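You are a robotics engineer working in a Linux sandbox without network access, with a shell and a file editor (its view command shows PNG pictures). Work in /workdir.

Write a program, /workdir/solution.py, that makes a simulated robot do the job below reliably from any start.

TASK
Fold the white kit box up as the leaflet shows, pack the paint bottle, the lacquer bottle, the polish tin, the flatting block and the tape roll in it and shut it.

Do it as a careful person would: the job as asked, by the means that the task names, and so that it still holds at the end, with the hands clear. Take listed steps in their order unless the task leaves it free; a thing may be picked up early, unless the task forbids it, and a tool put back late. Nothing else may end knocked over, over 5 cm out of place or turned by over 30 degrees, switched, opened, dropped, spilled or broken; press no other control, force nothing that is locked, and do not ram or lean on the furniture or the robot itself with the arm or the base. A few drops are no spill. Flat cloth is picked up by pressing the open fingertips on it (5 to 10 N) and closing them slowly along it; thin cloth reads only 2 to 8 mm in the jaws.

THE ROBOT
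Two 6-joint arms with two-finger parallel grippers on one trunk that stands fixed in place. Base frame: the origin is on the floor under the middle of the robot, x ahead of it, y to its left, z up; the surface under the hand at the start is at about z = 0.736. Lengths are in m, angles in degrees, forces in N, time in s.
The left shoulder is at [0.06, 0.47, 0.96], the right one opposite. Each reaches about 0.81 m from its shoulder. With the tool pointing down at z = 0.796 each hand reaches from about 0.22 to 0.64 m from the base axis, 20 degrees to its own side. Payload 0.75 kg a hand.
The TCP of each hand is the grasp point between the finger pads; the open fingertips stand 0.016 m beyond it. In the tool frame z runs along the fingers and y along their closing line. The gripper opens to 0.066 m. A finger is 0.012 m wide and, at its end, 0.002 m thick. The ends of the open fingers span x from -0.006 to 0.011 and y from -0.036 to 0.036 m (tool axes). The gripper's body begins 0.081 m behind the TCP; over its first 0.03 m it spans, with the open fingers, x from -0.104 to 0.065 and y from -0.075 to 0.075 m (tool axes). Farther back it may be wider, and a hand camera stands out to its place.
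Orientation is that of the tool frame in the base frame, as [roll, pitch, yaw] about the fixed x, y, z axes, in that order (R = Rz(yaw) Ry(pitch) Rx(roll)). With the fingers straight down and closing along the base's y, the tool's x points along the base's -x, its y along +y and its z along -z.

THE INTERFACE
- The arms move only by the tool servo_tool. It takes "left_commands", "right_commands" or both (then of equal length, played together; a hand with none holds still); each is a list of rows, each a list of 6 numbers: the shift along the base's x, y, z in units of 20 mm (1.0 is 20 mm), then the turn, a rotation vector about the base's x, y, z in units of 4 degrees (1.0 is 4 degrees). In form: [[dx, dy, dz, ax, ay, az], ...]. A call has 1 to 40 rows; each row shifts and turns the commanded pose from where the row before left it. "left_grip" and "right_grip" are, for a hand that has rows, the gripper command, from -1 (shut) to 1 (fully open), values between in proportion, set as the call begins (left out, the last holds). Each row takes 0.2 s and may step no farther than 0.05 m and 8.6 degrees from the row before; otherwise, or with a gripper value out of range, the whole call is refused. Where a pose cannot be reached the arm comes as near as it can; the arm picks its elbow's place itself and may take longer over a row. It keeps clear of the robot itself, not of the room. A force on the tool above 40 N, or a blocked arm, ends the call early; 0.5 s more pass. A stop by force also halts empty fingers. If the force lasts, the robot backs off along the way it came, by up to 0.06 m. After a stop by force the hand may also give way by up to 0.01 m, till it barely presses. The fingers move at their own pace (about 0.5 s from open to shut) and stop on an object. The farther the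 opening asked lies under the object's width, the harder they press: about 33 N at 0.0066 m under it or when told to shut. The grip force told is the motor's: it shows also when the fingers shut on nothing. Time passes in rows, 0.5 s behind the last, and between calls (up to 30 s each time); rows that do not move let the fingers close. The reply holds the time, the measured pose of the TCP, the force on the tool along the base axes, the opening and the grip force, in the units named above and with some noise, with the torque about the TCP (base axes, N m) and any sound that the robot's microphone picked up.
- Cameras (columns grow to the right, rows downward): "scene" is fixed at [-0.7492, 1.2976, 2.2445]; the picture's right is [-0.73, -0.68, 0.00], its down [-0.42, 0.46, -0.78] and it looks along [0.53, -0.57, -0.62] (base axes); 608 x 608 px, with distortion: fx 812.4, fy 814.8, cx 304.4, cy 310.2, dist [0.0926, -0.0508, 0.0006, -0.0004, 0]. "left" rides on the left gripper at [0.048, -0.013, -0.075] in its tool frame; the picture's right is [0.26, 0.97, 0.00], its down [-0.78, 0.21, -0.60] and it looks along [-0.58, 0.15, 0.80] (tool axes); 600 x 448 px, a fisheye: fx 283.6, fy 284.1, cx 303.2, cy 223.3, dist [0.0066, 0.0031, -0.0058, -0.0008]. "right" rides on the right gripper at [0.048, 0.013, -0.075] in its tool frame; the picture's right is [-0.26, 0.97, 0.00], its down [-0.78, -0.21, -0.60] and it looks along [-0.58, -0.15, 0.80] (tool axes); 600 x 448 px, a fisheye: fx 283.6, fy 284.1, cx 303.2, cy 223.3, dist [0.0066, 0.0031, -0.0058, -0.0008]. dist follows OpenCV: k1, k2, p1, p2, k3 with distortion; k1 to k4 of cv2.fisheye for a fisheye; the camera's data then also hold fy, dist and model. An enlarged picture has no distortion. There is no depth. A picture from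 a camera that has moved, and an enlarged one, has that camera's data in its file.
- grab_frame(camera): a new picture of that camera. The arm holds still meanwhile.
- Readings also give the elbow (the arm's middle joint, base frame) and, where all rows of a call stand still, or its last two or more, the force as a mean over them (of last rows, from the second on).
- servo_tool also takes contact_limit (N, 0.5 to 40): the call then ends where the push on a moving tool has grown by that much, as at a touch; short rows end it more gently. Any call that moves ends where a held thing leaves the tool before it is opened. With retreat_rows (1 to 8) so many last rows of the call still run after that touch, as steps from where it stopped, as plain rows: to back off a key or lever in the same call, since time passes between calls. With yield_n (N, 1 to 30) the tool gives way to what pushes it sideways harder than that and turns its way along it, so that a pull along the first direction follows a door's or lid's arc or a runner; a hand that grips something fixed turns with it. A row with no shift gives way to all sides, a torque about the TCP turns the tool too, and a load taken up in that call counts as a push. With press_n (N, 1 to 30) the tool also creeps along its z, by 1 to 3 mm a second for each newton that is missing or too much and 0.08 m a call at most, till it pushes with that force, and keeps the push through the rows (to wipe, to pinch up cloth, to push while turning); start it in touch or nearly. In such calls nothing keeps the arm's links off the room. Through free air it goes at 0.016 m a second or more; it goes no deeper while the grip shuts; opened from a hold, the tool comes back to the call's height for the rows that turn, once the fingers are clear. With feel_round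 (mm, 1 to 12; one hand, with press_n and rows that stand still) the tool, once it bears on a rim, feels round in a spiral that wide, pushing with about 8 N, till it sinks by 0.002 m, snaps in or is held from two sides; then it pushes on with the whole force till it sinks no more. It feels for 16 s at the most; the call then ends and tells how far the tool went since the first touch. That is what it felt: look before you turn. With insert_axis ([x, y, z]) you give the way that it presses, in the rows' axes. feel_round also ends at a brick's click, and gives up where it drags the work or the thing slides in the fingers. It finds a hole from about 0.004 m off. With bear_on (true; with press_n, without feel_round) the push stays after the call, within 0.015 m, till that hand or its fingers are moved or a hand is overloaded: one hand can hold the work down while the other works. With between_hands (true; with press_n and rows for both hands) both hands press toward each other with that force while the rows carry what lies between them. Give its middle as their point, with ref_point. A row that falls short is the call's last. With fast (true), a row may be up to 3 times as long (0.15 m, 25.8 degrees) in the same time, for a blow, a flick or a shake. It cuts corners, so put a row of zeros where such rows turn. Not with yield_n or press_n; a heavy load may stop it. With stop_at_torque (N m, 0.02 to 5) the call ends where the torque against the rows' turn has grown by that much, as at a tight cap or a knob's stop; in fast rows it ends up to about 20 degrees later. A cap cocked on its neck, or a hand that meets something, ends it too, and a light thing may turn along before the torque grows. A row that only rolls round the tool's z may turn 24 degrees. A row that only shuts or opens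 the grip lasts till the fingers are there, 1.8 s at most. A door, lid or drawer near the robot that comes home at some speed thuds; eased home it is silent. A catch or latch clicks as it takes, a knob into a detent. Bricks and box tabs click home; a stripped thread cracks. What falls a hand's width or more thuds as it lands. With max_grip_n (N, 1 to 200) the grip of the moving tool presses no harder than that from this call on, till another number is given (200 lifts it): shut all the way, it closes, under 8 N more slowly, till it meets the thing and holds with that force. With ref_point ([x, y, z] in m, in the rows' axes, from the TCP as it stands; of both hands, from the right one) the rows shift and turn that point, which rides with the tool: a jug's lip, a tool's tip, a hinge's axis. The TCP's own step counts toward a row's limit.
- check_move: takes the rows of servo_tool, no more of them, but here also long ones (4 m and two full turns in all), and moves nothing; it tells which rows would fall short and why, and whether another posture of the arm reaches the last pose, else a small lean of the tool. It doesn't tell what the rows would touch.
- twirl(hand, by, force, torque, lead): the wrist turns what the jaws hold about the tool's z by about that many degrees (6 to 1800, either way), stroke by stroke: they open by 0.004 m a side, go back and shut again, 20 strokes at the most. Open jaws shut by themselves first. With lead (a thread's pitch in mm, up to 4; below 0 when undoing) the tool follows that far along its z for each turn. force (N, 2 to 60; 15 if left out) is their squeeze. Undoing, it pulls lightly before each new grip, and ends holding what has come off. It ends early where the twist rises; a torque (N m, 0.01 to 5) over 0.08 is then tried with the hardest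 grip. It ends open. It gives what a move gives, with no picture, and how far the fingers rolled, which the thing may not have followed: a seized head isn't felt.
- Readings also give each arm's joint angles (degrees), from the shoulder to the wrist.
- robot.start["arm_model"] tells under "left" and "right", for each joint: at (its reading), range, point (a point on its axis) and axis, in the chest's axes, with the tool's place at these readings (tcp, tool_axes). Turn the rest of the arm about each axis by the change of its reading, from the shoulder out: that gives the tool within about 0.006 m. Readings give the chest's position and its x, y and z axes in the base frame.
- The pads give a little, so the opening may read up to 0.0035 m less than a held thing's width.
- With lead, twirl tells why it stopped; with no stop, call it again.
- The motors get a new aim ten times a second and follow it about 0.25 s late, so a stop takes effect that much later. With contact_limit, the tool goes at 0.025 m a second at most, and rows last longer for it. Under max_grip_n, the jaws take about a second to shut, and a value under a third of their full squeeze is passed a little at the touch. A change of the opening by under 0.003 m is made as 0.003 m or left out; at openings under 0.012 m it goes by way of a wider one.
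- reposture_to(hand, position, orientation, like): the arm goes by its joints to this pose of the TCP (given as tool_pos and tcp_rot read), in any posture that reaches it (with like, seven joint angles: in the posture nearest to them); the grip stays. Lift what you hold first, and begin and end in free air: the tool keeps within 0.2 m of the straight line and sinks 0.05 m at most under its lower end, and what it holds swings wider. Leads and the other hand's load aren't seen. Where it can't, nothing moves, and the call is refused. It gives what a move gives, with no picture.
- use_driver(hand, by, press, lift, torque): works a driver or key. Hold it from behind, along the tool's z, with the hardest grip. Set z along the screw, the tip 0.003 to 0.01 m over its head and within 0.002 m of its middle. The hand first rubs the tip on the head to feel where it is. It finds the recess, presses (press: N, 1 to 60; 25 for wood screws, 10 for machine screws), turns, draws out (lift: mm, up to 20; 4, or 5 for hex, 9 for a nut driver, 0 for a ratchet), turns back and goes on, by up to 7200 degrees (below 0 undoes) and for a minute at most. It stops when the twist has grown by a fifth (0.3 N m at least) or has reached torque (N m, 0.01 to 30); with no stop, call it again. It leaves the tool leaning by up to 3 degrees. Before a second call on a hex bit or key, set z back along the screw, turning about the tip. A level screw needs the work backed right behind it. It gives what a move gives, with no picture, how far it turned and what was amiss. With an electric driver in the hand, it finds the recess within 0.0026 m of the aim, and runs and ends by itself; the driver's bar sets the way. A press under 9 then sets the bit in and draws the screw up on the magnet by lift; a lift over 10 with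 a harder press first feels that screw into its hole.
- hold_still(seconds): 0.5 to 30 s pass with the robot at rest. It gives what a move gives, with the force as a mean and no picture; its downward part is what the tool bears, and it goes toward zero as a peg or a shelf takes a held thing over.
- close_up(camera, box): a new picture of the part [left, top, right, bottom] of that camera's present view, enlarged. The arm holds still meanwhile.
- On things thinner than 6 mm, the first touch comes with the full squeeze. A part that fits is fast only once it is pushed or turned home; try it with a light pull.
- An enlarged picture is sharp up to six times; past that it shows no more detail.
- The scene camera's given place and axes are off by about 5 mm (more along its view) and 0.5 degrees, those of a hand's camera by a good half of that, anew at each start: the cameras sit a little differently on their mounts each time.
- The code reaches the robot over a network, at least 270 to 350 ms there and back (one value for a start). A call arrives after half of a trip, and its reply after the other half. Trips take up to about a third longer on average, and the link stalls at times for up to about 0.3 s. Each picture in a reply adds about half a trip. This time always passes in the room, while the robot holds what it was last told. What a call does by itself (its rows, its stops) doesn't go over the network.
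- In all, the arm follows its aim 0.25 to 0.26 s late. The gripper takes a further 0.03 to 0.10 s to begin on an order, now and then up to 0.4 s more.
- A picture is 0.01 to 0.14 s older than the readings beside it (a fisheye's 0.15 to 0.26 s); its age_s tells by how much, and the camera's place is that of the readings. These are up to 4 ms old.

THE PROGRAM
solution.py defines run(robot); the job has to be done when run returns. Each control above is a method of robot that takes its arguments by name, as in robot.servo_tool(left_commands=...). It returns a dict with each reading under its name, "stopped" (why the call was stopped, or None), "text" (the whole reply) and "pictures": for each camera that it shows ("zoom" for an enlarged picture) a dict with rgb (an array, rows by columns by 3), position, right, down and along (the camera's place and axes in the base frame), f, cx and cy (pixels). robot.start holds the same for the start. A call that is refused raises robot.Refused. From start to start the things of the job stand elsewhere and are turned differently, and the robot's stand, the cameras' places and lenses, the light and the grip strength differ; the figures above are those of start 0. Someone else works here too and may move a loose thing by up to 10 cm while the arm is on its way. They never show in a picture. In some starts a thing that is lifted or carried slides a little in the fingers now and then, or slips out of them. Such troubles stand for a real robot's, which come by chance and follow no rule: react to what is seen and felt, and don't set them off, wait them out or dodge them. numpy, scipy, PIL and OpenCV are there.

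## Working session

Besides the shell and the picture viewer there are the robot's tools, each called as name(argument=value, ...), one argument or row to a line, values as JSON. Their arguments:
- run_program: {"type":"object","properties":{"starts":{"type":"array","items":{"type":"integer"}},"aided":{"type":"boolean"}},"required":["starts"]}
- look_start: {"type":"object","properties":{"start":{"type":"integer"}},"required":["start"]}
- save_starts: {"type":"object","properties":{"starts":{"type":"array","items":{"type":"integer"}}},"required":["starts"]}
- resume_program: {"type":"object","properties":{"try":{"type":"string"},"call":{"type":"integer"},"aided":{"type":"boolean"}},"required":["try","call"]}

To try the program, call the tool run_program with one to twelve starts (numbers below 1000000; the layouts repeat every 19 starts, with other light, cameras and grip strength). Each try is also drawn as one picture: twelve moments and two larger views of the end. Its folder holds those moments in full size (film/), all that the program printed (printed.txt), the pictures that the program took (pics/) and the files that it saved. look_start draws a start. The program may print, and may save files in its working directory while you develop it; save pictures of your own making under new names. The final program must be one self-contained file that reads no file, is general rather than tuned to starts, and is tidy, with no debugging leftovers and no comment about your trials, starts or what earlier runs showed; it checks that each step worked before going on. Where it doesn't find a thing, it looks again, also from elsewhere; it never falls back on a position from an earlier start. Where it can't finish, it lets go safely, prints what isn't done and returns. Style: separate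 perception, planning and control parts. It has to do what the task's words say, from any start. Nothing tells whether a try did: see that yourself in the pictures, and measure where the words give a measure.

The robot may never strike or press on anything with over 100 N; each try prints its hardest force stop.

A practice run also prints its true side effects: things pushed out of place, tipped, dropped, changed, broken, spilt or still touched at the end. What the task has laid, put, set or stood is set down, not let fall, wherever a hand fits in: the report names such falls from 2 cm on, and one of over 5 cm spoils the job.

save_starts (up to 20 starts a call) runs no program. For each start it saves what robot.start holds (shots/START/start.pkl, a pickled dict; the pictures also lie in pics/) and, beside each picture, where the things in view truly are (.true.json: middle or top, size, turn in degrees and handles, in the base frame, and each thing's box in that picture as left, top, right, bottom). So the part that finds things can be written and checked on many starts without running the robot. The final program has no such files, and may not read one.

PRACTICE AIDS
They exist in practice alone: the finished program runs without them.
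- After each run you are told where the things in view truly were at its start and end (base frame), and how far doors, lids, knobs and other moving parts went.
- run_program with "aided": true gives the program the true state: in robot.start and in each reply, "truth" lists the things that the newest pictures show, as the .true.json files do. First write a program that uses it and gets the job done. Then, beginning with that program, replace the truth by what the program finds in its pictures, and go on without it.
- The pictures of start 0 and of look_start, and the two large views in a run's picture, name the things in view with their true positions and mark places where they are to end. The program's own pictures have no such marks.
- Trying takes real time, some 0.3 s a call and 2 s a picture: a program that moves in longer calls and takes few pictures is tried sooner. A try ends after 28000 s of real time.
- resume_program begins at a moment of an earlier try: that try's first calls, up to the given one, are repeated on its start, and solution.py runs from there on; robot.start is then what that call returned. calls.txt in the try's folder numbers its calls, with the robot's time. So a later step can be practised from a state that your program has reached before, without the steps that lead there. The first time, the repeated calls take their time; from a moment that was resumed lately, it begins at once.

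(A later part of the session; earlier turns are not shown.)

```bash
cd /workdir && cat src/c1_fold.py
```

```text
# ============================================================== planning: what the arms can do

HAND_CORNERS = np.array([(0, 75, -100), (0, -75, -100), (-115, 24, -115), (-115, -24, -115), (62, 0, -100)])


def strain(hand, tip):
    """0 for a tip pose that the arm takes with ease, well clear of the trunk; more, the farther it is from that."""
    q = np.degrees(joints_for(hand, tip))
    beyond = (q[1] - 66, 18 - q[2], 20 - q[4], q[4] - 118, abs(q[5]) - 163, 180 - apply(tip, HAND_CORNERS)[:, 0].min())
    return sum(max(b, 0) for b in beyond)


def way_strain(hand, tips):
    rolls = [joints_for(hand, tip)[5] for tip in tips]
    return max(strain(hand, tip) for tip in tips) + 100 * (np.abs(np.diff(rolls)) > np.pi).any()


class Stop(NamedTuple):
    """A pose for the tip, and the force (N) that it is to push with there."""
    tip: np.ndarray
    push: np.ndarray = np.zeros(3)

    def placed(self, frame):
        """This stop of a frame that may be mirrored, in the base frame."""
        return Stop(frame @ self.tip * (1, np.sign(np.linalg.det(frame)), 1, 1), frame[:3, :3] @ self.push)


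def at(point, axes, contact=(0, 0, 0), push=(0, 0, 0)):
    """The stop that puts a point of the hand (contact, in tool axes from the tip) here."""
    return Stop(pose(point, axes) @ pose(-np.array(contact)), np.array(push, float))


def own_side(hand, origin):
    """A frame in which stops laid out for the right hand serve this hand."""
    return pose(origin, np.diag([1, -np.sign(SHOULDER[hand][1]), 1]))


def survey_stops(hand, shift):
    """Stops from which a hand's camera sees its half of the table."""
    stops = [at((x, -380 + shift, 290), aim((lean, 0, -1), -X)) for x, lean in ((330, -0.2), (430, 0), (510, 0.2))]
    return [stop.placed(own_side(hand, Z * ROUGH_TABLE_HEIGHT)) for stop in stops]


def rest_stop(hand):
    return at((350, -330, 170), aim((0.1, 0.15, -1), -X - Y)).placed(own_side(hand, Z * ROUGH_TABLE_HEIGHT))


def clear_height(box):
    """The height at which the fingertips pass over the box and the things."""
    return max(box.carry(EDGE_PANEL, EDGE_POINT)[:, 2].max(), box.height + 25) + 22


def calibration_stops(hand, blank):
    """Stops from which a hand's camera sees the blank, in postures like those of the work."""
    x, y, z = apply(blank.place, Y * 70)
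    frame = own_side(hand, (np.clip(x, 350, 430), np.clip(y, -60, 60) if y * SHOULDER[hand][1] > 0 else 0, z))
    return [at(point, aim((*lean, -1), under)).placed(frame) for point, lean, under in (
        ((0, -150, 150), (0.1, 0.1), -Y), ((-80, -90, 70), (0, 0.2), -Y), ((70, -110, 70), (0.1, 0.5), -Y),
        ((40, -120, 120), (-0.2, 0.3), X - Y), ((0, -20, 90), (0.15, 0.7), -Y), ((0, -150, 70), (0.1, 1.1), -Y),
        ((20, -60, 110), (0.5, 0.4), -X - Y), ((-90, -80, 90), (0.05, 0.9), -X), ((-100, -130, 110), (0, 0.1), -X))]


# ============================================================== planning: folding
# All in the box frame. The front hand works from the front wall's side, the back hand from the lid's.

FRONT, BACK = 0, 1
WALL_HEIGHT = 53.0
PRIED, RAISED = 6.5, 11.0  # the folds from which a finger gets under a panel, and under the lid
BLANK_SPOT, LID_SPOT = (405, -55, "side-"), (390, -120, "wing-")  # for folding the walls, and the lid
TRAY_Y = -40  # for packing


def hand_for(role, box):
    return "right" if (role == FRONT) == (box.side > 0) else "left"


def lookout(role, x=0.0):
    """Where a hand waits over its end of the tray and looks at it."""
    toward = 1 if role == FRONT else -1
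    return at((x, -150 * toward, 130), aim((0.1, 0.28 * toward, -1), -toward * Y))


def lid_lookout(x=0.0):
    return at((x, 345, 150), aim((0.05, -0.4, -1), -Y))


class Hold(NamedTuple):
    """A hand's shut fingertips pinning the card to the table."""
    role: int
    point: tuple
    along: tuple
    under: tuple

    def stop(self, height, force=0.0):
        return at((*self.point, height), aim(self.along, np.array(self.under)), push=-Z * force)


def drag_hold(role, blank, spot):
    """The easiest hold with which a hand slides its end of the blank to the spot."""
    y, toward = (-110, 1) if role == FRONT else (170, -1)
    places = [blank.changed((spot - blank.spot) * share).place for share in (0, 0.5, 1)]

    def cost(hold):
        tips = [hold.stop(height).placed(place).tip for place in places for height in (0, 90)]
        return way_strain(hand_for(role, blank), tips) + np.hypot(hold.along[0] - 0.1, hold.along[1] - 0.3 * toward)

    return min((Hold(role, (x, y), (lean_x, lean_y * toward, -1), (0, -toward, 0))
                for x, lean_x, lean_y in grid([0, -50], [-0.1, 0.1, 0.3, 0.5], [0.1, 0.3, 0.5, 0.7, 0.9])), key=cost)


class Leaf(NamedTuple):
    """A panel that lies flat and is raised with the inner face of one open finger."""
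    hold: Hold
    lookout: Stop
    hinge: np.ndarray  # the point of the crease in line with where the edge is pried
    out: np.ndarray  # from there to the free edge
    width: float  # the hand's opening
    under: np.ndarray
    leans: tuple  # of the fingers along the crease: to pry, to bend
    shift: np.ndarray  # from where it is pried to where it is bent
    wanted: tuple  # the least angle that will do, and the one to try for
    bends: tuple  # how far it is bent at first, and at most
    seconds: float = 8.0  # for which it is held bent

    def stop(self, axes, out, up, push=(0, 0, 0), shift=0.0):
        """The lower corner of the outer fingertip, so far out and up from the crease."""
        outward = unit(self.out)
        corner = (-6 * np.sign(axes[2, 0]), np.sign(axes[:, 1] @ outward) * self.width / 2, 0)
        return at(self.hinge + shift + outward * out + Z * up, axes, corner, push)

    def axes(self, lean, drop, twist=0.0):
        """With the outer fingertip lower than the other by drop, and twisted so that its lower corner leads."""
        return (turn(np.cross(Z, self.out), np.degrees(drop / self.width)) @ turn(np.cross(lean, self.out), twist)
                @ aim(lean - Z, self.under))

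    def pry(self, drop, lean_factor):
        """Stops that jam the finger against the cut edge, take it up by friction and leave it."""
        length, outward = np.linalg.norm(self.out), unit(self.out)
        stop = partial(self.stop, self.axes(self.leans[0] * lean_factor, drop, 60 * np.linalg.norm(self.leans[0])))
        to_hold = np.r_[self.hold.point, 0] - self.hinge - self.out
        jam = 8 * to_hold / -(to_hold @ outward)
        stops = [stop(length + 11, 6), stop(length + 7, -1.5), stop(length + 7, -1.5, -3 * Z), stop(length, -1.5, jam - 5 * Z)]
        for a in (4, 8, 16, 24, 32, 45):
            push = jam * cos(a) + Z * (2 - 8 * sin(a)) + min(3, 0.2 * a) * (Z * cos(a) - outward * sin(a))
            stops.append(stop(length * cos(a) - 8 * min(1, a / 15) ** 0.5, length * sin(a) - 1.5, push))
        return stops + [stop(length + 12, length * 0.6)]

    def bend(self, now, angle, lean_factor):
        """Stops that push the raised panel over to this angle; the last four let it spring back."""
        length, outward = np.linalg.norm(self.out), unit(self.out)
        axes, arm = self.axes(self.leans[1] * lean_factor, 4.8), length - 12
        there = [(length + 10, 4, Z * 0)] + ([(arm, 6, Z * 0)] if now < 45 else [])
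        there += [(arm * cos(a), arm * sin(a), 3 * (Z * cos(a) - outward * sin(a)))
                  for a in np.linspace(30, angle, int(angle / 25) + 1)]
        back = [(0, arm, Z * 0), (arm * 0.7, arm, Z * 0), (length * 0.9, arm, Z * 0), (length * 0.9, 75, Z * 0)]
        return [self.stop(axes, *values, shift=self.shift) for values in there + back]


LEAVES = {
    "side+": Leaf(Hold(BACK, (-40, -5), (0.2, -0.6, -1), (0, 1, 0)), lookout(FRONT, 60), np.array([96.5, -65, 0]),
                  51 * X, 60, -Y, (0.2 * Y, 0.6 * Y), 10 * Y, (68, 77), (145, 150), 14),
    "side-": Leaf(Hold(BACK, (35, -5), (0.15, -0.7, -1), (-1, 1, 0)), lookout(FRONT, -60), np.array([-96.5, -20, 0]),
                  -51 * X, 60, -Y, (0.2 * Y, 0.2 * Y), -35 * Y, (68, 77), (145, 150), 14),
    "inner": Leaf(Hold(BACK, (0, 64), (0.1, -0.6, -1), (0, 1, 0)), at((20, -215, 130), aim((0.1, 0.2, -1), -Y)),
                  np.array([0, -133.5, 0]), -61 * Y, 50, -X, (0.02 * X, 0.02 * X), 0 * X, (6, 6), (0, 0)),
    "wing+": Leaf(Hold(FRONT, (-20, 203), (0.15, 0.7, -1), (0, -1, 0)), lid_lookout(40), np.array([92, 255, 0]),
                  42.5 * X, 50, -Y, (-0.2 * Y, -0.2 * Y), 5 * Y, (84, 90), (160, 170)),
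    "wing-": Leaf(Hold(FRONT, (45, 203), (0.15, 0.7, -1), (0, -1, 0)), lid_lookout(-40), np.array([-92, 255, 0]),
                  -42.5 * X, 50, -Y, (-0.2 * Y, -0.2 * Y), 5 * Y, (84, 90), (160, 170)),
    # The flap is creased only in part: its spring against the front wall is what keeps the lid shut.
    "flap": Leaf(Hold(FRONT, (0, 190), (0.15, 0.7, -1), (0, -1, 0)), at((-10, 400, 110), aim((0.05, -0.6, -1), -X)),
                 np.array([10, 300.4, 0]), 41.6 * Y, 50, -X, (0.1 * X, 0.1 * X), 45 * X, (42, 48), (98, 135)),
}
EAR_HOLDS = {"front": Hold(BACK, (0, 68), (0.1, -0.65, -1), (0, 1, 0)),
             "back": Hold(FRONT, (0, -68), (0.05, 0.65, -1), (0, -1, 0))}
FLOOR_HOLD = Hold(FRONT, (0, 20), (0.1, 0.5, -1), (0, -1, 0))
EAR_WIDTH, PUSH_WIDTH, STRADDLE_WIDTH, TUCK_WIDTH = 38.0, 5.0, 34.0, 32.0  # openings


def ear_ways(name):
    """Stops that sweep an ear inward, low down where that doesn't tip its side, and those that let it go."""
    s, t = 1 if name[-1] == "+" else -1, 1 if name.startswith("back") else -1
    arm = 43 - t

    def stop(a, back=0.0, height=None):
        face = np.array([-s * cos(a), -t * sin(a), 0])
        lean = np.array([0.03 * (s < 0), -t * (np.interp(a, (0, 90), (0.15, 0.4)) if s < 0 and t < 0 else 0.55), 0])
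        share = np.clip((a - 60) / 50 if s < 0 else (a - 100) / 40, 0, 1)
        under = turn(Z, s * t * np.interp(a, (105, 150), (0, 48))) @ (t * Y)
        axes = aim(lean * (1 - share) + face * 0.5 * share - Z, under)
        point = (s * (98 - arm * sin(a)), t * (83 + arm * cos(a) + back),
                 height or np.interp(a, (0, 60, 110, 150), (12, 13, 16, 10)))
        return at(point - face * (1.5 + 6 * abs(axes[:, 0] @ face)), axes, (0, s * t * EAR_WIDTH / 2, 0))

    return ([stop(a) for a in (-40, 0, 20, 40, 65, 90, 110, 125, 138, 150)],
            [stop(130), stop(110), stop(90), stop(90, 22), stop(90, 40, 75)])


PINCH_X = 58.0  # in line with a tab
LOCKED = {"front": 90, "rim": 81, "inner": 99, "side+": 89, "side-": 89, "front ear+": 90, "front ear-": 90}
FRONT_WALL_SHAPES = [dict(zip(("front", "rim", "inner"), folds)) for folds in
                     [(90, 81, 99), *grid([87], [35, 50, 65], [75, 90, 105]), *grid(range(0, 70, 8), [10, 25, 50, 80], [0, 20, 50])]]


def curled(angle, width=0.0):
    """The leading fingertip on the inner wall, when the front wall and the rim are both bent by this angle."""
    y, z = sum(length * np.array([cos(a), sin(a)])
               for length, a in ((51.2, angle), (6.8, 1.5 * angle), (37, 2 * angle), (2, 2 * angle - 90)))
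    return leading_tip(-86.5 - y, z, width)


def leading_tip(y, z, width=0.0):
    return at((PINCH_X, y, z), aim((0, 0.56, -1), -X), (0, width / 2 + 1, 0))


def front_wall_way():
    """Stops that get the shut fingers under the pried inner wall and lift it."""
    return [leading_tip(-210, 20), leading_tip(-203, 3), leading_tip(-190, 5)] + [curled(a) for a in (15, 30, 45)]


def roll_over_stages():
    """(stop, opening): one finger backs the front wall while the other wraps the inner wall round the ears."""
    stages = [(curled(55, 50), 50), (curled(75, 50), 50)]
    for outer, inner in (((-92, 32), (-57, 58)), ((-90, 27), (-56, 43)), ((-89, 23), (-59, 32)),
                         ((-89, 19), (-65, 22)), ((-92, 17), (-72, 17))):
        outer, inner = np.array([PINCH_X, *outer]), np.array([PINCH_X, *inner])
        axes = aim(np.cross(inner - outer, X), -X)
        stages.append((at((outer + inner) / 2, axes, push=-1.5 * len(stages) * Z), np.linalg.norm(inner - outer)))
    return stages


def on_rim(y, height, force=0.0):
    """The end of the shut fingers across the front wall's rim."""
    return at((-58, y, WALL_HEIGHT + height), aim((0.25, -0.6, -1), Y), push=-Z * force)


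def wall_grip():
    return at((0, -82, 28), aim((0.05, 0, -1), -X))


def on_lid(panel, y, z, back, lid, flap=0.0):
    """Where a point of the lid or its flap is at these folds."""
    box = Box((0, 0, 0), 0, 1, {"back": back, "lid": lid, "flap": flap})
    return apply(box.poses[list(PANELS).index(panel)], (0, y, z))


def flap_grip(back, lid, flap, pull=0.0):
    axes = turn(X, back + lid + flap - 90) @ aim((0.05, 0, -1), -X)
    return at(on_lid("flap", 322, 0, back, lid, flap), axes, push=pull * turn(X, back + lid) @ Y)


def pull_up_ways(flap):
    up = [flap_grip(back, lid, min(flap, most), pull)
          for back, lid, most, pull in ((8, 3, 90, 0), (25, 8, 60, 4), (50, 12, 40, 6), (65, 12, 25, 6))]
    return up, [flap_grip(45, 2, min(flap, 45)), flap_grip(30, 0, flap), flap_grip(16, 0, flap)]


HIGH_LOOKOUT = at((0, 330, 200), aim((0.05, -0.5, -1), -X))
SHUT = {"back": 88, "lid": 90}
LID_SHAPES = [{"back": back, "lid": lid} for back, lid in
              [*grid(range(10, 45, 3), [0]), *grid(range(30, 90, 7), range(10, 81, 5)), *grid([88], range(70, 97, 2))]]


def tray_stop(y, z):
    """Both open fingertips against the front wall, so that the tray can't slide."""
    return at((0, y, z), aim((0.1, 1.2, -1), -Y), (-5, 0, 0))


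def behind_lid(back, lid, lean, along, width, off=3.0):
    """One fingertip on the lid's outside, so far along it from its crease."""
    return at(on_lid("lid", 137.4 + along, -off, back, lid), aim((0.05, -lean, -1), -X), (0, -width / 2, 0))


def lid_ways(back, lid):
    """Stops that push the lid upright, and those that fold it over with a finger on either side of its crease."""
    first = behind_lid(back, lid, 1.3, 148, PUSH_WIDTH, 16)
    way = [first.placed(pose(Y * 60)), first]
    way += [behind_lid(max(back, b), max(lid, l), lean, along, PUSH_WIDTH)
            for b, l, lean, along in ((36, 0, 1.5, 135), (55, 15, 1.2, 120), (60, 30, 1.2, 70), (62, 30, 1.2, 40))]
    return way, [behind_lid(b, l, lean, along, STRADDLE_WIDTH)
                 for b, l, lean, along in ((80, 35, 1.2, 35), (90, 45, 1.2, 37), (90, 60, 1, 37), (90, 70, 0.8, 37))]


def tuck(lid, tilt, along=144.0, off=0.0):
    """The upper fingertip on the lid, the lower one holding the flap in so that it clears the front wall."""
    axes = turn(X, tilt + lid - 90) @ aim((0.05, 0, -1), -X)
    return at(on_lid("lid", 137.4 + along, -1.5 - off, 90.3, lid), axes, (0, TUCK_WIDTH / 2, 0))


def flap_in_way(flap):
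    """Stops that land the lower fingertip on the flap and push along the lid, which bends the flap in."""
    along, off = 151 + 21 * cos(flap), 28 - 21 * sin(flap)
    return [tuck(50, 66, along, off), tuck(60, 66, along, off), tuck(66, 66, along, off),
            tuck(66, 66, 153, 4), tuck(66, 66, 142, 3)]


LID_DOWN_WAY = [tuck(68, 66, 141), tuck(73, 66, 141), tuck(78, 62, 141), tuck(81, 40), tuck(85, 20)]


def on_top(height, force=0.0):
    return at((0, -45, height), aim((0.1, 0.3, -1), -Y), push=-Z * force)


def angles(name, low, high, step=2.5):
    return [{name: a} for a in np.arange(low, high + 0.1, step)]
```

```bash
cd /workdir && cat src/d_control.py
```

```text
# ============================================================== control

GIVE = np.radians([0.3, 0.48, 0.25, 0, 0, 0])  # a joint's lag for each N m of its motor
STIFFNESS = np.array([130, 265, 227, 100, 150, 50])  # N m a radian, against what the tip touches
LAG_RISING = np.radians([0.1, 0.95, 0.38, 0.1, 0.1, 0.1])  # how far a joint trails its aim
LAG_FALLING = np.radians([0.1, 1.5, 0.42, 0.1, 0.1, 0.1])


class Arm:
    """What is known of one arm: readings, the last command, and how both differ from the truth."""

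    def __init__(self, name, reply, calibration):
        self.name, self.calibration = name, calibration
        self.read(reply)
        self.command = forward(name, self.q - sag(name, self.q))
        self.lead = np.zeros(6)
        self.planned = self.q.copy()
        self.goal = Stop(self.tip)
        self.doubt = 1.0  # of the command

    def read(self, reply):
        get = lambda key: np.array(reply[f"{self.name}_{key}"], float)
        axes = Rotation.from_euler("xyz", get("tcp_rot"), degrees=True).as_matrix()
        self.reading = pose(get("tool_pos") * 1000, axes) @ TIP
        self.q = joints_for(self.name, self.reading)
        self.force = get("mean force" if f"{self.name}_mean force" in reply else "ft_force")
        self.width = float(get("width")) * 1000
        self.pinching = self.width > 1 and get("grip_force") > 4

    @property
    def tip(self):
        return self.calibration.tip(self.name, self.q)

    def solve(self, tip):
        """The joint readings at which the tip truly has this pose."""
        q = joints_for(self.name, tip)
        for _ in range(2):
            q = joints_for(self.name, tip @ inverse(self.calibration.tip(self.name, q)) @ forward(self.name, q))
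        return q

    def learn_drift(self):
        """In free air, the motors' torque tells where their aim really lies."""
        _, points, axes = chain(self.name, self.q)
        lag = -GIVE * (np.cross(axes, points[4] - points) @ self.force) / 1000
        self.lead[1:3] = lag[1:3]
        self.command = blend(self.command, forward(self.name, self.q + self.lead - sag(self.name, self.q)), self.doubt)
        self.doubt = max(0.3, self.doubt / 2)
        self.planned = self.q.copy()

    def restart(self):
        """After a stop, the robot takes its commands from where it stands."""
        self.command, self.goal, self.planned, self.doubt = self.reading, Stop(self.tip), self.q.copy(), 1.0

    def rest_of(self, way):
        return way[np.argmin([np.linalg.norm(gap(self.tip, stop.tip)[0]) for stop in way]):]

    def command_for(self, tip, push):
        """The pose to command so that the tip, held back by friction, arrives here and pushes with this force."""
        q = self.solve(tip)
        _, points, axes = chain(self.name, q)
        q = q + np.cross(axes, tip[:3, 3] - points) @ push / 1000 / STIFFNESS
        step = q - self.planned
        share = np.clip(np.abs(step) / np.radians(0.1), 0, 1)
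        self.lead += share * (np.where(step > 0, LAG_RISING, -LAG_FALLING) - self.lead)
        self.planned = q
        margin = np.radians(0.5)
        return forward(self.name, np.clip(q + self.lead - sag(self.name, q), JOINT_LOW + margin, JOINT_HIGH - margin))


class Trouble(Exception):
    """A move was cut short, or a check failed."""


class Slip(Trouble):
    """Something has left the fingers."""


class Overload(Trouble):
    """The tool has met too much resistance."""


def check(condition, complaint):
    if not condition:
        raise Trouble(complaint)


class Mover:
    """Turns stops into servo rows, and keeps the readings."""

    def __init__(self, robot, calibration):
        self.robot = robot
        self.arms = {hand: Arm(hand, robot.start, calibration) for hand in HANDS}
        self.clicks = 0

    def move(self, ways=None, widths=None, speed=120.0, rest=1, free=False, **options):
        """Lead each hand through its stops, in step with the other one; free says that they end in free air."""
        ways, widths = ways or {}, widths or {}
        carrying = any(self.arms[hand].pinching for hand in ways.keys() - widths.keys())
        pressing = {hand: [arm.goal] for hand, arm in self.arms.items() if hand not in ways and arm.goal.push.any()}
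        for last_try in (carrying, False, True):
            try:
                self.play(ways, widths, speed, rest, **options)
                break
            except Slip:  # card that is only pushed may leave the fingers without harm
                if last_try:
                    raise
                if pressing:
                    self.play(pressing, {}, 40, 1)
                ways = {hand: self.arms[hand].rest_of(way) for hand, way in ways.items()}
        for hand in ways if free else []:
            self.arms[hand].learn_drift()

    def play(self, ways, widths, speed, rest, **options):
        rows = []
        for k in range(max(map(len, ways.values()), default=0)):
            rows += self.leg({hand: way[k] for hand, way in ways.items() if k < len(way)}, speed)
        rows += [{}] * rest
        for hand, width in widths.items():
            options[f"{hand}_grip"] = float(np.clip(2 * width / FULL_OPEN - 1, -1, 1))
        for k in range(0, len(rows), 40):
            commands = {f"{hand}_commands": [row.get(hand, [0.0] * 6) for row in rows[k:k + 40]] for hand in ways | widths}
            try:
                self.take(self.robot.servo_tool(**commands, **options))
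            except self.robot.Refused as refusal:
                self.stopped(str(refusal))

    def leg(self, stops, speed):
        starts = {hand: self.arms[hand].goal for hand in stops}
        count = steps_for([gap(starts[hand].tip, stop.tip) for hand, stop in stops.items()], speed * 0.2, 6.5)
        rows = []
        for share in np.arange(1, count + 1) / count:
            rows += self.rows_to({hand: self.arms[hand].command_for(blend(starts[hand].tip, stop.tip, share),
                                                                    starts[hand].push * (1 - share) + stop.push * share)
                                  for hand, stop in stops.items()})
        for hand, stop in stops.items():
            self.arms[hand].goal = stop
        return rows

    def rows_to(self, commands):
        to_tcp = inverse(TIP)
        gaps = {hand: gap(self.arms[hand].command @ to_tcp, command @ to_tcp) for hand, command in commands.items()}
        count = steps_for(gaps.values(), 49, 8.5)
        for hand, command in commands.items():
            self.arms[hand].command = command
        return [{hand: (np.r_[shift / 20, np.degrees(spin) / 4] / count).tolist()
                 for hand, (shift, spin) in gaps.items()}] * count

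    def take(self, reply):
        self.clicks += reply["text"].count("click")
        for arm in self.arms.values():
            arm.read(reply)
        if reply["stopped"]:
            self.stopped(reply["stopped"])

    def stopped(self, reason):
        for arm in self.arms.values():
            arm.restart()
        raise (Slip if "left the tool" in reason else Overload if "force" in reason else Trouble)(reason)

    def wait(self, seconds):
        self.take(self.robot.hold_still(seconds=seconds))

    def grip(self, hand, width, rest=4, force=200.0):
        """Set the opening with the arm at rest; returns the opening reached."""
        if self.arms[hand].pinching:
            self.arms[hand].doubt = 1.0
        self.move(widths={hand: width}, rest=rest, max_grip_n=force)
        return self.arms[hand].width

    def settle(self, hand):
        arm = self.arms[hand]
        for _ in range(2):
            if np.linalg.norm(gap(arm.tip, arm.goal.tip)[0]) > 2:
                self.move({hand: [arm.goal]}, free=True)

    def travel(self, stops, height, width=None):
        """Lead hands up to a height, across with all joints turning evenly, and down to their stops."""
        def raised(tip):
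            return pose(Z * max(height - tip[2, 3], 0)) @ tip

        low = [hand for hand in stops if self.arms[hand].goal.tip[2, 3] < height - 3]
        if low:
            self.move({hand: [Stop(self.arms[hand].tip), Stop(raised(self.arms[hand].tip))] for hand in low}, free=True)
        ways = {}
        for hand, stop in stops.items():
            a, b = joints_for(hand, self.arms[hand].goal.tip), joints_for(hand, raised(stop.tip))
            between = np.linspace(a, b, int(np.degrees(np.abs(b - a).max()) / 25) + 2)[1:-1]
            ways[hand] = [Stop(raised(forward(hand, q))) for q in between] + [Stop(raised(stop.tip)), stop]
        self.move(ways, {hand: width for hand in stops if width is not None}, speed=160, free=True)

    def view(self, hand):
        view = View(self.robot.grab_frame(camera=hand)["pictures"][hand], hand, self.arms[hand].q)
        view.place = self.arms[hand].calibration.camera(view)
        return view


def steps_for(gaps, length, degrees):
    return int(max(max(np.linalg.norm(shift) / length, np.degrees(np.linalg.norm(spin)) / degrees) for shift, spin in gaps)) + 1
```

```bash
cd /workdir && cat src/b3_items.py src/b4_scene.py src/c2_pack.py; cat dev/mk.sh; ls dev exp
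```

```text
# ============================================================== perception: the things to pack and the table

def colour_maps(view):
    """For each colour that matters, which pixels have it."""
    hue, saturation, value = cv2.split(cv2.cvtColor(view.light, cv2.COLOR_RGB2HSV))

    def tinted(first, last, least_saturation, least_value):
        return ((hue - first) % 360 < last - first) & (saturation > least_saturation) & (value > least_value)

    maps = {"red": tinted(-28, 26, 0.5, 0.42), "orange": tinted(0, 85, 0.12, 0.42), "yellow": tinted(34, 78, 0.42, 0.5),
            "blue": tinted(165, 245, 0.15, 0.3), "table": tinted(165, 245, 0.22, 0.22),
            "purple": tinted(249, 320, 0.28, 0.38), "black": value < 0.3}
    white = (saturation < 0.25) & (value > 0.45)
    green = view.light[..., 1]
    sky = maps["blue"] & (green > 1.25 * np.median(np.r_[green[maps["table"]], 0.5]))
    maps |= {"paint": white | sky, "lacquer": white | maps["orange"], "ground": white & ~maps["orange"] | maps["table"]}
    return {name: np.float32(mask) for name, mask in maps.items()}


def strip(x0, x1, y0, y1):
    return lambda x, y: np.minimum(np.minimum(x - x0, x1 - x), np.minimum(y - y0, y1 - y))


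def ring(inner, outer):
    return lambda x, y: np.minimum(np.hypot(x, y) - inner, outer - np.hypot(x, y))


def fringe(shape, near, far):
    return lambda x, y: np.minimum(-shape(x, y) - near, far + shape(x, y))


def bottle_zones(body, border):
    """Zones of a top view: (colour, weight, height, shape); a weight below 0 means that the colour is absent."""
    cap = strip(15, 36, -5.5, 5.5)
    return [(body, 1, 22, strip(-35, 9, -9, 9)), (border, 0.6, 22, strip(-37, 11, 9, 12)),
            (border, 0.6, 22, strip(-37, 11, -12, -9)), (border, 0.6, 22, strip(-38, -34, -11, 11)),
            ("black", 1, 13, cap), ("black", -2, 13, fringe(cap, 6, 10)),
            ("ground", 1.5, 22, fringe(strip(-38, 38, -12, 12), 8, 18))]


def plain_zones(colour, height, shape, outline):
    return [(colour, 1, height, shape), (colour, -1.5, height, fringe(shape, 0, 6)),
            ("ground", 1.5, height, fringe(outline, 8, 18))]


class Kind(NamedTuple):
    """A thing to pack; its own x runs along its length."""
    length: float
    width: float
    height: float
    period: float  # the turn after which it looks the same; 0 if it is round
    hold: float  # where along its length it is gripped
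    zones: list


KINDS = {
    "paint bottle": Kind(76, 24, 22, 360, -10, bottle_zones("paint", "blue")),
    "lacquer bottle": Kind(76, 24, 22, 360, -10, bottle_zones("lacquer", "orange")),
    "polish tin": Kind(51, 51, 20, 0, 0, plain_zones("red", 20, *[ring(-9, 25.5)] * 2)),
    "flatting block": Kind(64, 32, 20, 180, 0, plain_zones("yellow", 20, *[strip(-32, 32, -16, 16)] * 2)),
    "tape roll": Kind(54, 54, 18, 0, 0, plain_zones("purple", 18, ring(20.5, 27), ring(-9, 27))),
}


class Item(NamedTuple):
    point: np.ndarray  # the middle of its underside
    yaw: float
    score: float


def top_view(view, image, cells, height):
    return sample(image, view.project(np.dstack([cells, np.full(cells.shape[:2], height)])))


def cell_grid(middle, reach, cell):
    offsets = around(reach, cell)
    return (grid(offsets, offsets) + middle[:2]).reshape(len(offsets), -1, 2)


def match_item(view, maps, kind, middle, reach, cell, yaws):
    cells, kernel = cell_grid(middle, reach, cell), cell_grid(np.zeros(2), 56, cell)
    tops = {zone: top_view(view, maps[zone[0]], cells, middle[2] + zone[1]) for zone in {z[::2] for z in kind.zones}}
    best = Item(middle, 0.0, 0.0)
    for yaw in yaws:
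        score = 1.0
        for colour, weight, height, shape in kind.zones:
            mask = np.clip(shape(kernel @ (cos(yaw), sin(yaw)), kernel @ (-sin(yaw), cos(yaw))) / cell + 0.5, 0, 1)
            share = cv2.filter2D(tops[colour, height], -1, np.float32(mask / mask.sum()), borderType=cv2.BORDER_CONSTANT)
            score = score * np.clip(share if weight > 0 else 1 - share, 0, 1) ** abs(weight)
        if score.max() > best.score:
            best = Item(np.r_[cells.reshape(-1, 2)[score.argmax()], middle[2]], yaw, score.max())
    return best


def find_item(view, kind, middle, reach):
    """The best match of a thing that lies at the height of this point, within reach of it."""
    maps = colour_maps(view)
    if view.eye[2] - middle[2] < 150:  # the fingers hide the ground beside it
        maps["ground"] = np.maximum(maps["ground"], 1 - view.clear)
    rough = match_item(view, maps, kind, middle, reach + 56, 3, np.arange(0, kind.period or 1, 12))
    return match_item(view, maps, kind, rough.point, 62, 1, rough.yaw + around(9 if kind.period else 0, 1.5))


class Table:
    """Where the pictures show bare table top, with the blank and the things to pack taken as absent."""

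    CELL = 5.0

    def __init__(self, views, blank, items):
        self.cells = cell_grid(np.array([450.0, 0.0]), 850, self.CELL)
        bare = np.zeros(self.cells.shape[:2], bool)
        for view in views:
            near = np.linalg.norm(self.cells - view.eye[:2], axis=-1) < 2.2 * (view.eye[2] - blank.height)
            bare |= near & (top_view(view, colour_maps(view)["table"] * view.clear, self.cells, blank.height) > 0.9)
        x, y = self.cells[bare.argmax(axis=0), np.arange(len(bare))].T
        lines = grid(np.arange(100, 500), around(0.3, 0.01))
        self.near_edge = lines[np.minimum(np.abs(x - lines[:, :1] - lines[:, 1:] * y), 6).sum(axis=1).argmin()]
        loose = panel_at((self.cells - blank.spot[:2]) @ blank.place[:2, :2]) >= 0
        for item in items:
            loose |= np.linalg.norm(self.cells - item.point[:2], axis=-1) < 42
        bare = cv2.morphologyEx(np.uint8(bare) | cv2.dilate(np.uint8(loose), disc(1)), cv2.MORPH_CLOSE, disc(4))
        self.room = cv2.distanceTransform(bare, cv2.DIST_L2, 5) * self.CELL

    def beyond_edge(self, point):
        """How far a point lies beyond the table's edge on the robot's side."""
        return point[0] - self.near_edge @ (1, point[1]) + self.CELL / 2

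    def room_at(self, points):
        """The distance from these points to the table's edge or to anything else on it."""
        index = np.clip((points[..., :2] - self.cells[0, 0]) / self.CELL + 0.5, 0, len(self.cells) - 1).astype(int)
        return self.room[index[..., 0], index[..., 1]]


# ============================================================== perception: what is known so far

class Scene:
    """The arms' errors, the box, the things to pack and the table, as last seen."""

    def __init__(self):
        self.calibration = Calibration()
        self.box = None
        self.items = {}
        self.table = None

    def see_blank(self, view):
        """Find the flat blank in this picture and refine the calibration by it."""
        calibration = self.calibration
        view.place = calibration.camera(view)
        for blank in self.blank_guesses(view):
            camera, spread, fit = fit_camera(view, blank)
            if fit > 0.7:
                moved = calibration.count(view.hand) > 3 and np.linalg.norm((blank.spot - self.box.spot)[:2]) > 20
                if self.box is None or moved:
                    calibration.blanks.append(blank)
                calibration.add(view, blank, camera, spread)
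                self.box = calibration.blanks[-1]
                return

    def blank_guesses(self, view):
        if self.box is not None:
            yield search_spot([view], self.box, 50, 8, 7)
        for blank in [self.box] if self.box else [Box((440, 0, 0), ROUGH_TABLE_HEIGHT, side) for side in (1, -1)]:
            yield search_spot([view], search_spot([view], blank, 260, 64, 16), 20, 6, 6)

    def see_box(self, views, searches):
        """Follow the box, trying each list of folds in turn. False if the pictures don't bear the result out."""
        loose = sorted({name for choices in searches for name in choices[0]}
                       | {name for name in ("side+", "side-") if self.box.folds[name] > 45})
        best, best_fit = None, 0.0
        for reach, swing, band in ((10, 3, 2.5), (40, 10, 6), (130, 30, 10)):
            box = search_spot(views, self.box, reach, swing, band)
            box = fit_box(views, search_spot(views, box, band, band / 2, 2), loose)[0]
            for choices in searches:
                box = search_folds(views, box, choices)
            box, fit = fit_box(views, box, loose)
            if fit > best_fit:
                best, best_fit = box, fit
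            if fit > 0.7:
                break
        if best_fit > 0.55:
            self.box = best
        return best_fit > 0.55

    def see_item(self, name, views, reach=None):
        """Find a thing within reach of where it was, or anywhere in the pictures."""
        found = []
        for view in views:
            middle = view.eye if reach is None else self.items[name].point
            found.append(find_item(view, KINDS[name], self.ground_under(middle), reach or 400))
        item = max(found, key=lambda i: i.score)
        if item.score < (0.5 if reach is None else 0.33):
            return False
        self.items[name] = item._replace(point=self.ground_under(item.point))
        return True

    def ground_under(self, point):
        """The point of the table, or of card that lies on it, under this one."""
        low = np.r_[point[:2], self.box.height + 4]
        return low - Z * (4 - CARD / 2 if self.box.depth(low, low[None] - Z)[0] < 6 else 4 + CARD / 2)


# ============================================================== planning: room on the table, and packing

# Where each thing goes: across the tray, and from its middle toward the robot's left.
BERTHS = {"polish tin": (45, -33), "lacquer bottle": (-12, -30), "paint bottle": (-58, -30),
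          "flatting block": (42, 30), "tape roll": (-35, 39)}
GRIP_HEIGHT = 6.0
ITEM_GRIP = 15.0  # N
HOVER, CLOSE = pose(-75 * Z), pose(-32 * Z)  # from a grip to where the hand looks at the thing
TRAY_LOOKOUT = at((0, -105, 170), aim((0.1, 0.3, -1), -Y))


def work_spot(table, box, x, y, near_leaf):
    """A spot for the box near this one: well on the table, with room for a finger beyond its far edge, and
    such that the finger which pries the near leaf doesn't catch on the table's edge instead."""
    def cost(spot):
        place = box.changed(spot - box.spot).place
        middles = apply(place, [-110 * Y, 0 * Y, 200 * Y])
        ledge = table.beyond_edge(apply(place, LEAVES[near_leaf].hinge + LEAVES[near_leaf].out))
        return (max(70 - table.room_at(middles).min(), 35 - table.room_at(middles + 147 * X).min(), 0)
                + max(17 - abs(ledge - 5), 0) + 0.1 * abs(spot[0] - x))
    return min(grid(np.arange(380, 446, 2.5), [box.side * y], [0]), key=cost)


def swept_ground(blank, spot):
    """Points that the blank passes on its way to the spot, and that the fingers need around it there."""
    area = grid(np.arange(-180, 181, 12), np.arange(-240, 361, 12), [0])
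    card = np.vstack([area[panel_at(area) >= 0], EDGE_POINT[::4]])
    fingers = area[(np.abs(area[:, 1]) < 150) | (np.abs(area[:, 0] - 20) < 50)]
    boxes = [blank.changed((spot - blank.spot) * share) for share in np.linspace(0, 1, 12)]
    return KDTree(np.vstack([apply(b.place, card) for b in boxes] + [apply(boxes[-1].place, fingers)])[:, :2])


def outline(name, item):
    """Points around a thing's top."""
    kind, around_it = KINDS[name], np.arange(0, 360, 10)
    points = np.c_[cos(around_it), sin(around_it)]
    if kind.period:
        points /= np.abs(points).max(axis=1, keepdims=True)
    points = np.c_[points * (kind.length / 2, kind.width / 2), np.full(len(points), kind.height)]
    return apply(pose(item.point, turn(Z, item.yaw)), points)


def is_packed(name, item, box):
    """Whether it lies in the tray, clear of where the wings and the flap go."""
    x, y, _ = apply(inverse(box.place), outline(name, item)).T
    return np.abs(x).max() < 81 and y.min() > -71 and y.max() < 82


def nearer_hand(point):
    return HANDS[int(point[1] < 0)]


def spare_places(name, scene, needed):
    """Free places near a thing, in easy reach and off the ground that is needed."""
    item = scene.items[name]
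    cells = scene.table.cells[::2, ::2].reshape(-1, 2)
    reach = np.linalg.norm(cells - SHOULDER[nearer_hand(item.point)][:2], axis=1)
    cells = cells[(reach < 540) & (cells[:, 0] > 300) & (scene.table.room_at(cells) > 45)]
    lack = np.maximum(70 - needed.query(cells)[0], 0) + np.maximum(75 - scene.table.room_at(cells), 0) / 2
    for other in scene.items.keys() - {name}:
        lack += np.maximum(95 - np.linalg.norm(cells - scene.items[other].point[:2], axis=1), 0)
    best = cells[np.argmin(lack * 30 + np.linalg.norm(cells - item.point[:2], axis=1))]
    return [Item(scene.ground_under(best), item.yaw + by, 0) for by in range(-180, 180, 45)]


def berth(name, box):
    x, y = BERTHS[name]
    return [Item(apply(box.place, (x, 3 + y * box.side, CARD / 2)), box.spot[2] + yaw, 0) for yaw in (90, -90)]


def hand_room(tip, width, points):
    """The least distance from the points to the wedge that the fingers fill, to their rail and to the bracket."""
    x, y, z = apply(inverse(tip), points).T
    parts = ((np.abs(x) - 6 + 0.3 * z, np.abs(y) - width / 2 - 2.3 + 0.37 * z, z),
             (np.abs(x) - 35, np.abs(y) - 85, z + 82), (np.abs(x + 28) - 100, np.abs(y) - 35, z + 82))
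    return np.max(parts, axis=1).min()


class Transfer(NamedTuple):
    hand: str
    width: float  # the opening with which the hand comes down
    way: list  # tip poses from the grip to the release
    place: Item


def carry_points(start, end, box, obstacles):
    """A low way for a thing's underside, round the far side of a raised lid and just over all else."""
    x, y, _ = apply(inverse(box.place), start)
    corners = [start, end]
    if box.folds["back"] > 8 and y > 150:
        corners[1:1] = apply(box.place, [(165, 360, 0), (165, 140, 0)] if x < 150 and y > 300 else [(165, 140, 0)])
    points = np.vstack([np.linspace(a, b, int(np.linalg.norm(b - a) / 25) + 2)[:-1] for a, b in zip(corners, corners[1:])] + [end])
    near = np.linalg.norm(points[:, None, :2] - obstacles[:, :2], axis=-1) < 66
    points[:, 2] = np.maximum(np.where(near, obstacles[:, 2], 0).max(axis=1), box.height + 8) + 14
    return points


def plan_transfer(name, scene, places):
    """The most upright grip with which a thing can be picked up, carried and set down at one of the places."""
    item, kind, box = scene.items[name], KINDS[name], scene.box
    hand = nearer_hand(item.point)
    obstacles = np.vstack([box.carry(EDGE_PANEL, EDGE_POINT)] + [outline(n, i) for n, i in scene.items.items() if n != name])
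    points = carry_points(item.point, places[0].point, box, obstacles)
    widths = [min(kind.width + spare, FULL_OPEN) for spare in (24, 16, 10)]

    def hardship(tip, width):
        corners = apply(tip, HAND_CORNERS)
        over_clutter = (scene.table.room_at(corners[corners[:, 0] > 560]) == 0).any()
        return (strain(hand, tip) + strain(hand, tip @ HOVER) + 8 * over_clutter
                + 2 * max(2 - hand_room(tip, width, obstacles), 0))

    options = []
    for heading, lean in grid(np.arange(0, 360, 180 if kind.period else 20), around(45, 5 if kind.period else 7.5)):
        grip = pose((kind.hold, 0, GRIP_HEIGHT + 5 * abs(sin(lean))), turn(Z, heading) @ turn(Y, lean) @ aim(-Z, X))
        pick = pose(item.point, turn(Z, item.yaw)) @ grip
        width = next((w for w in widths if hand_room(pick, w, obstacles) > 2), widths[-1])
        at_pick = hardship(pick, width)
        for place in places if at_pick < 40 else []:
            hard = at_pick + hardship(pose(place.point, turn(Z, place.yaw)) @ grip, kind.width + 8)
            short = wrap(place.yaw - item.yaw)
            options += [(hard * 20 + abs(lean) + abs(by) / 12 - width, by, width, grip, place)
                        for by in (short, short - np.copysign(360, short))]
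    best, best_cost = None, np.inf
    for cost, by, width, grip, place in sorted(options, key=lambda option: option[0]):
        if cost > best_cost:
            break
        shares = np.linspace(0, 1, (len(points) - 1) * (int(abs(by) / 25 / (len(points) - 1)) + 1) + 1)
        track = np.stack([np.interp(shares, np.linspace(0, 1, len(points)), column) for column in points.T], axis=1)
        way = [pose(point, turn(Z, item.yaw + by * share)) @ grip
               for point, share in zip([item.point, *track, place.point], [0, *shares, 1])]
        on_way = way_strain(hand, way) + max(-min(hand_room(tip, kind.width, obstacles) for tip in way[1:-1:2]), 0)
        if cost + on_way * 20 < best_cost:
            best, best_cost = Transfer(hand, width, way, place), cost + on_way * 20
    return best
#!/bin/bash
# mk.sh            -> final solution.py ;  mk.sh FIRST LAST [RUN_to_resume] -> dev build with logging (prints the call to resume from)
cd /workdir; cat src/[a-y]*.py > dev/core.py; cp dev/core.py solution.py
if [ -n "$1" ]; then (echo; echo "FIRST, LAST, RESUME = $1, $2, '$3'"; cat dev/footer.py $4) >> solution.py; fi
[ -n "$3" ] && python3 -c "
import pickle,glob
for r in sorted(glob.glob('/workdir/runs/$3_*')): print(r[14:],'call',[x['n'] for x in pickle.load(open(r+'/states.pkl','rb')) if x['k']==$1])"
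python3 -m py_compile solution.py
dev:
__pycache__
build.sh
calfit.py
calmodel.py
cat.sh
core.py
core2.py
data.py
dry.py
ed.py
evl.py
footer.py
fw.py
geom.py
id.py
id2.py
id3.py
kin.py
lay.py
lib0.py
lk.py
mk.sh
mont.py
pries.py
q.py
rect.py
show.sh
solid.py
spy.py
step.sh
sum.py
t_items.py
top.py

exp:
cal.py
collect.py
e1.py
e10.py
e11.py
e12.py
e13.py
e14.py
e15.py
e16.py
e17.py
e18.py
e19.py
e2.py
e20.py
e21.py
e22.py
e3.py
e4.py
e5.py
e6.py
e7.py
e8.py
e9.py
head6.py
lib.py
p1.py
p2.py
p3.py
```

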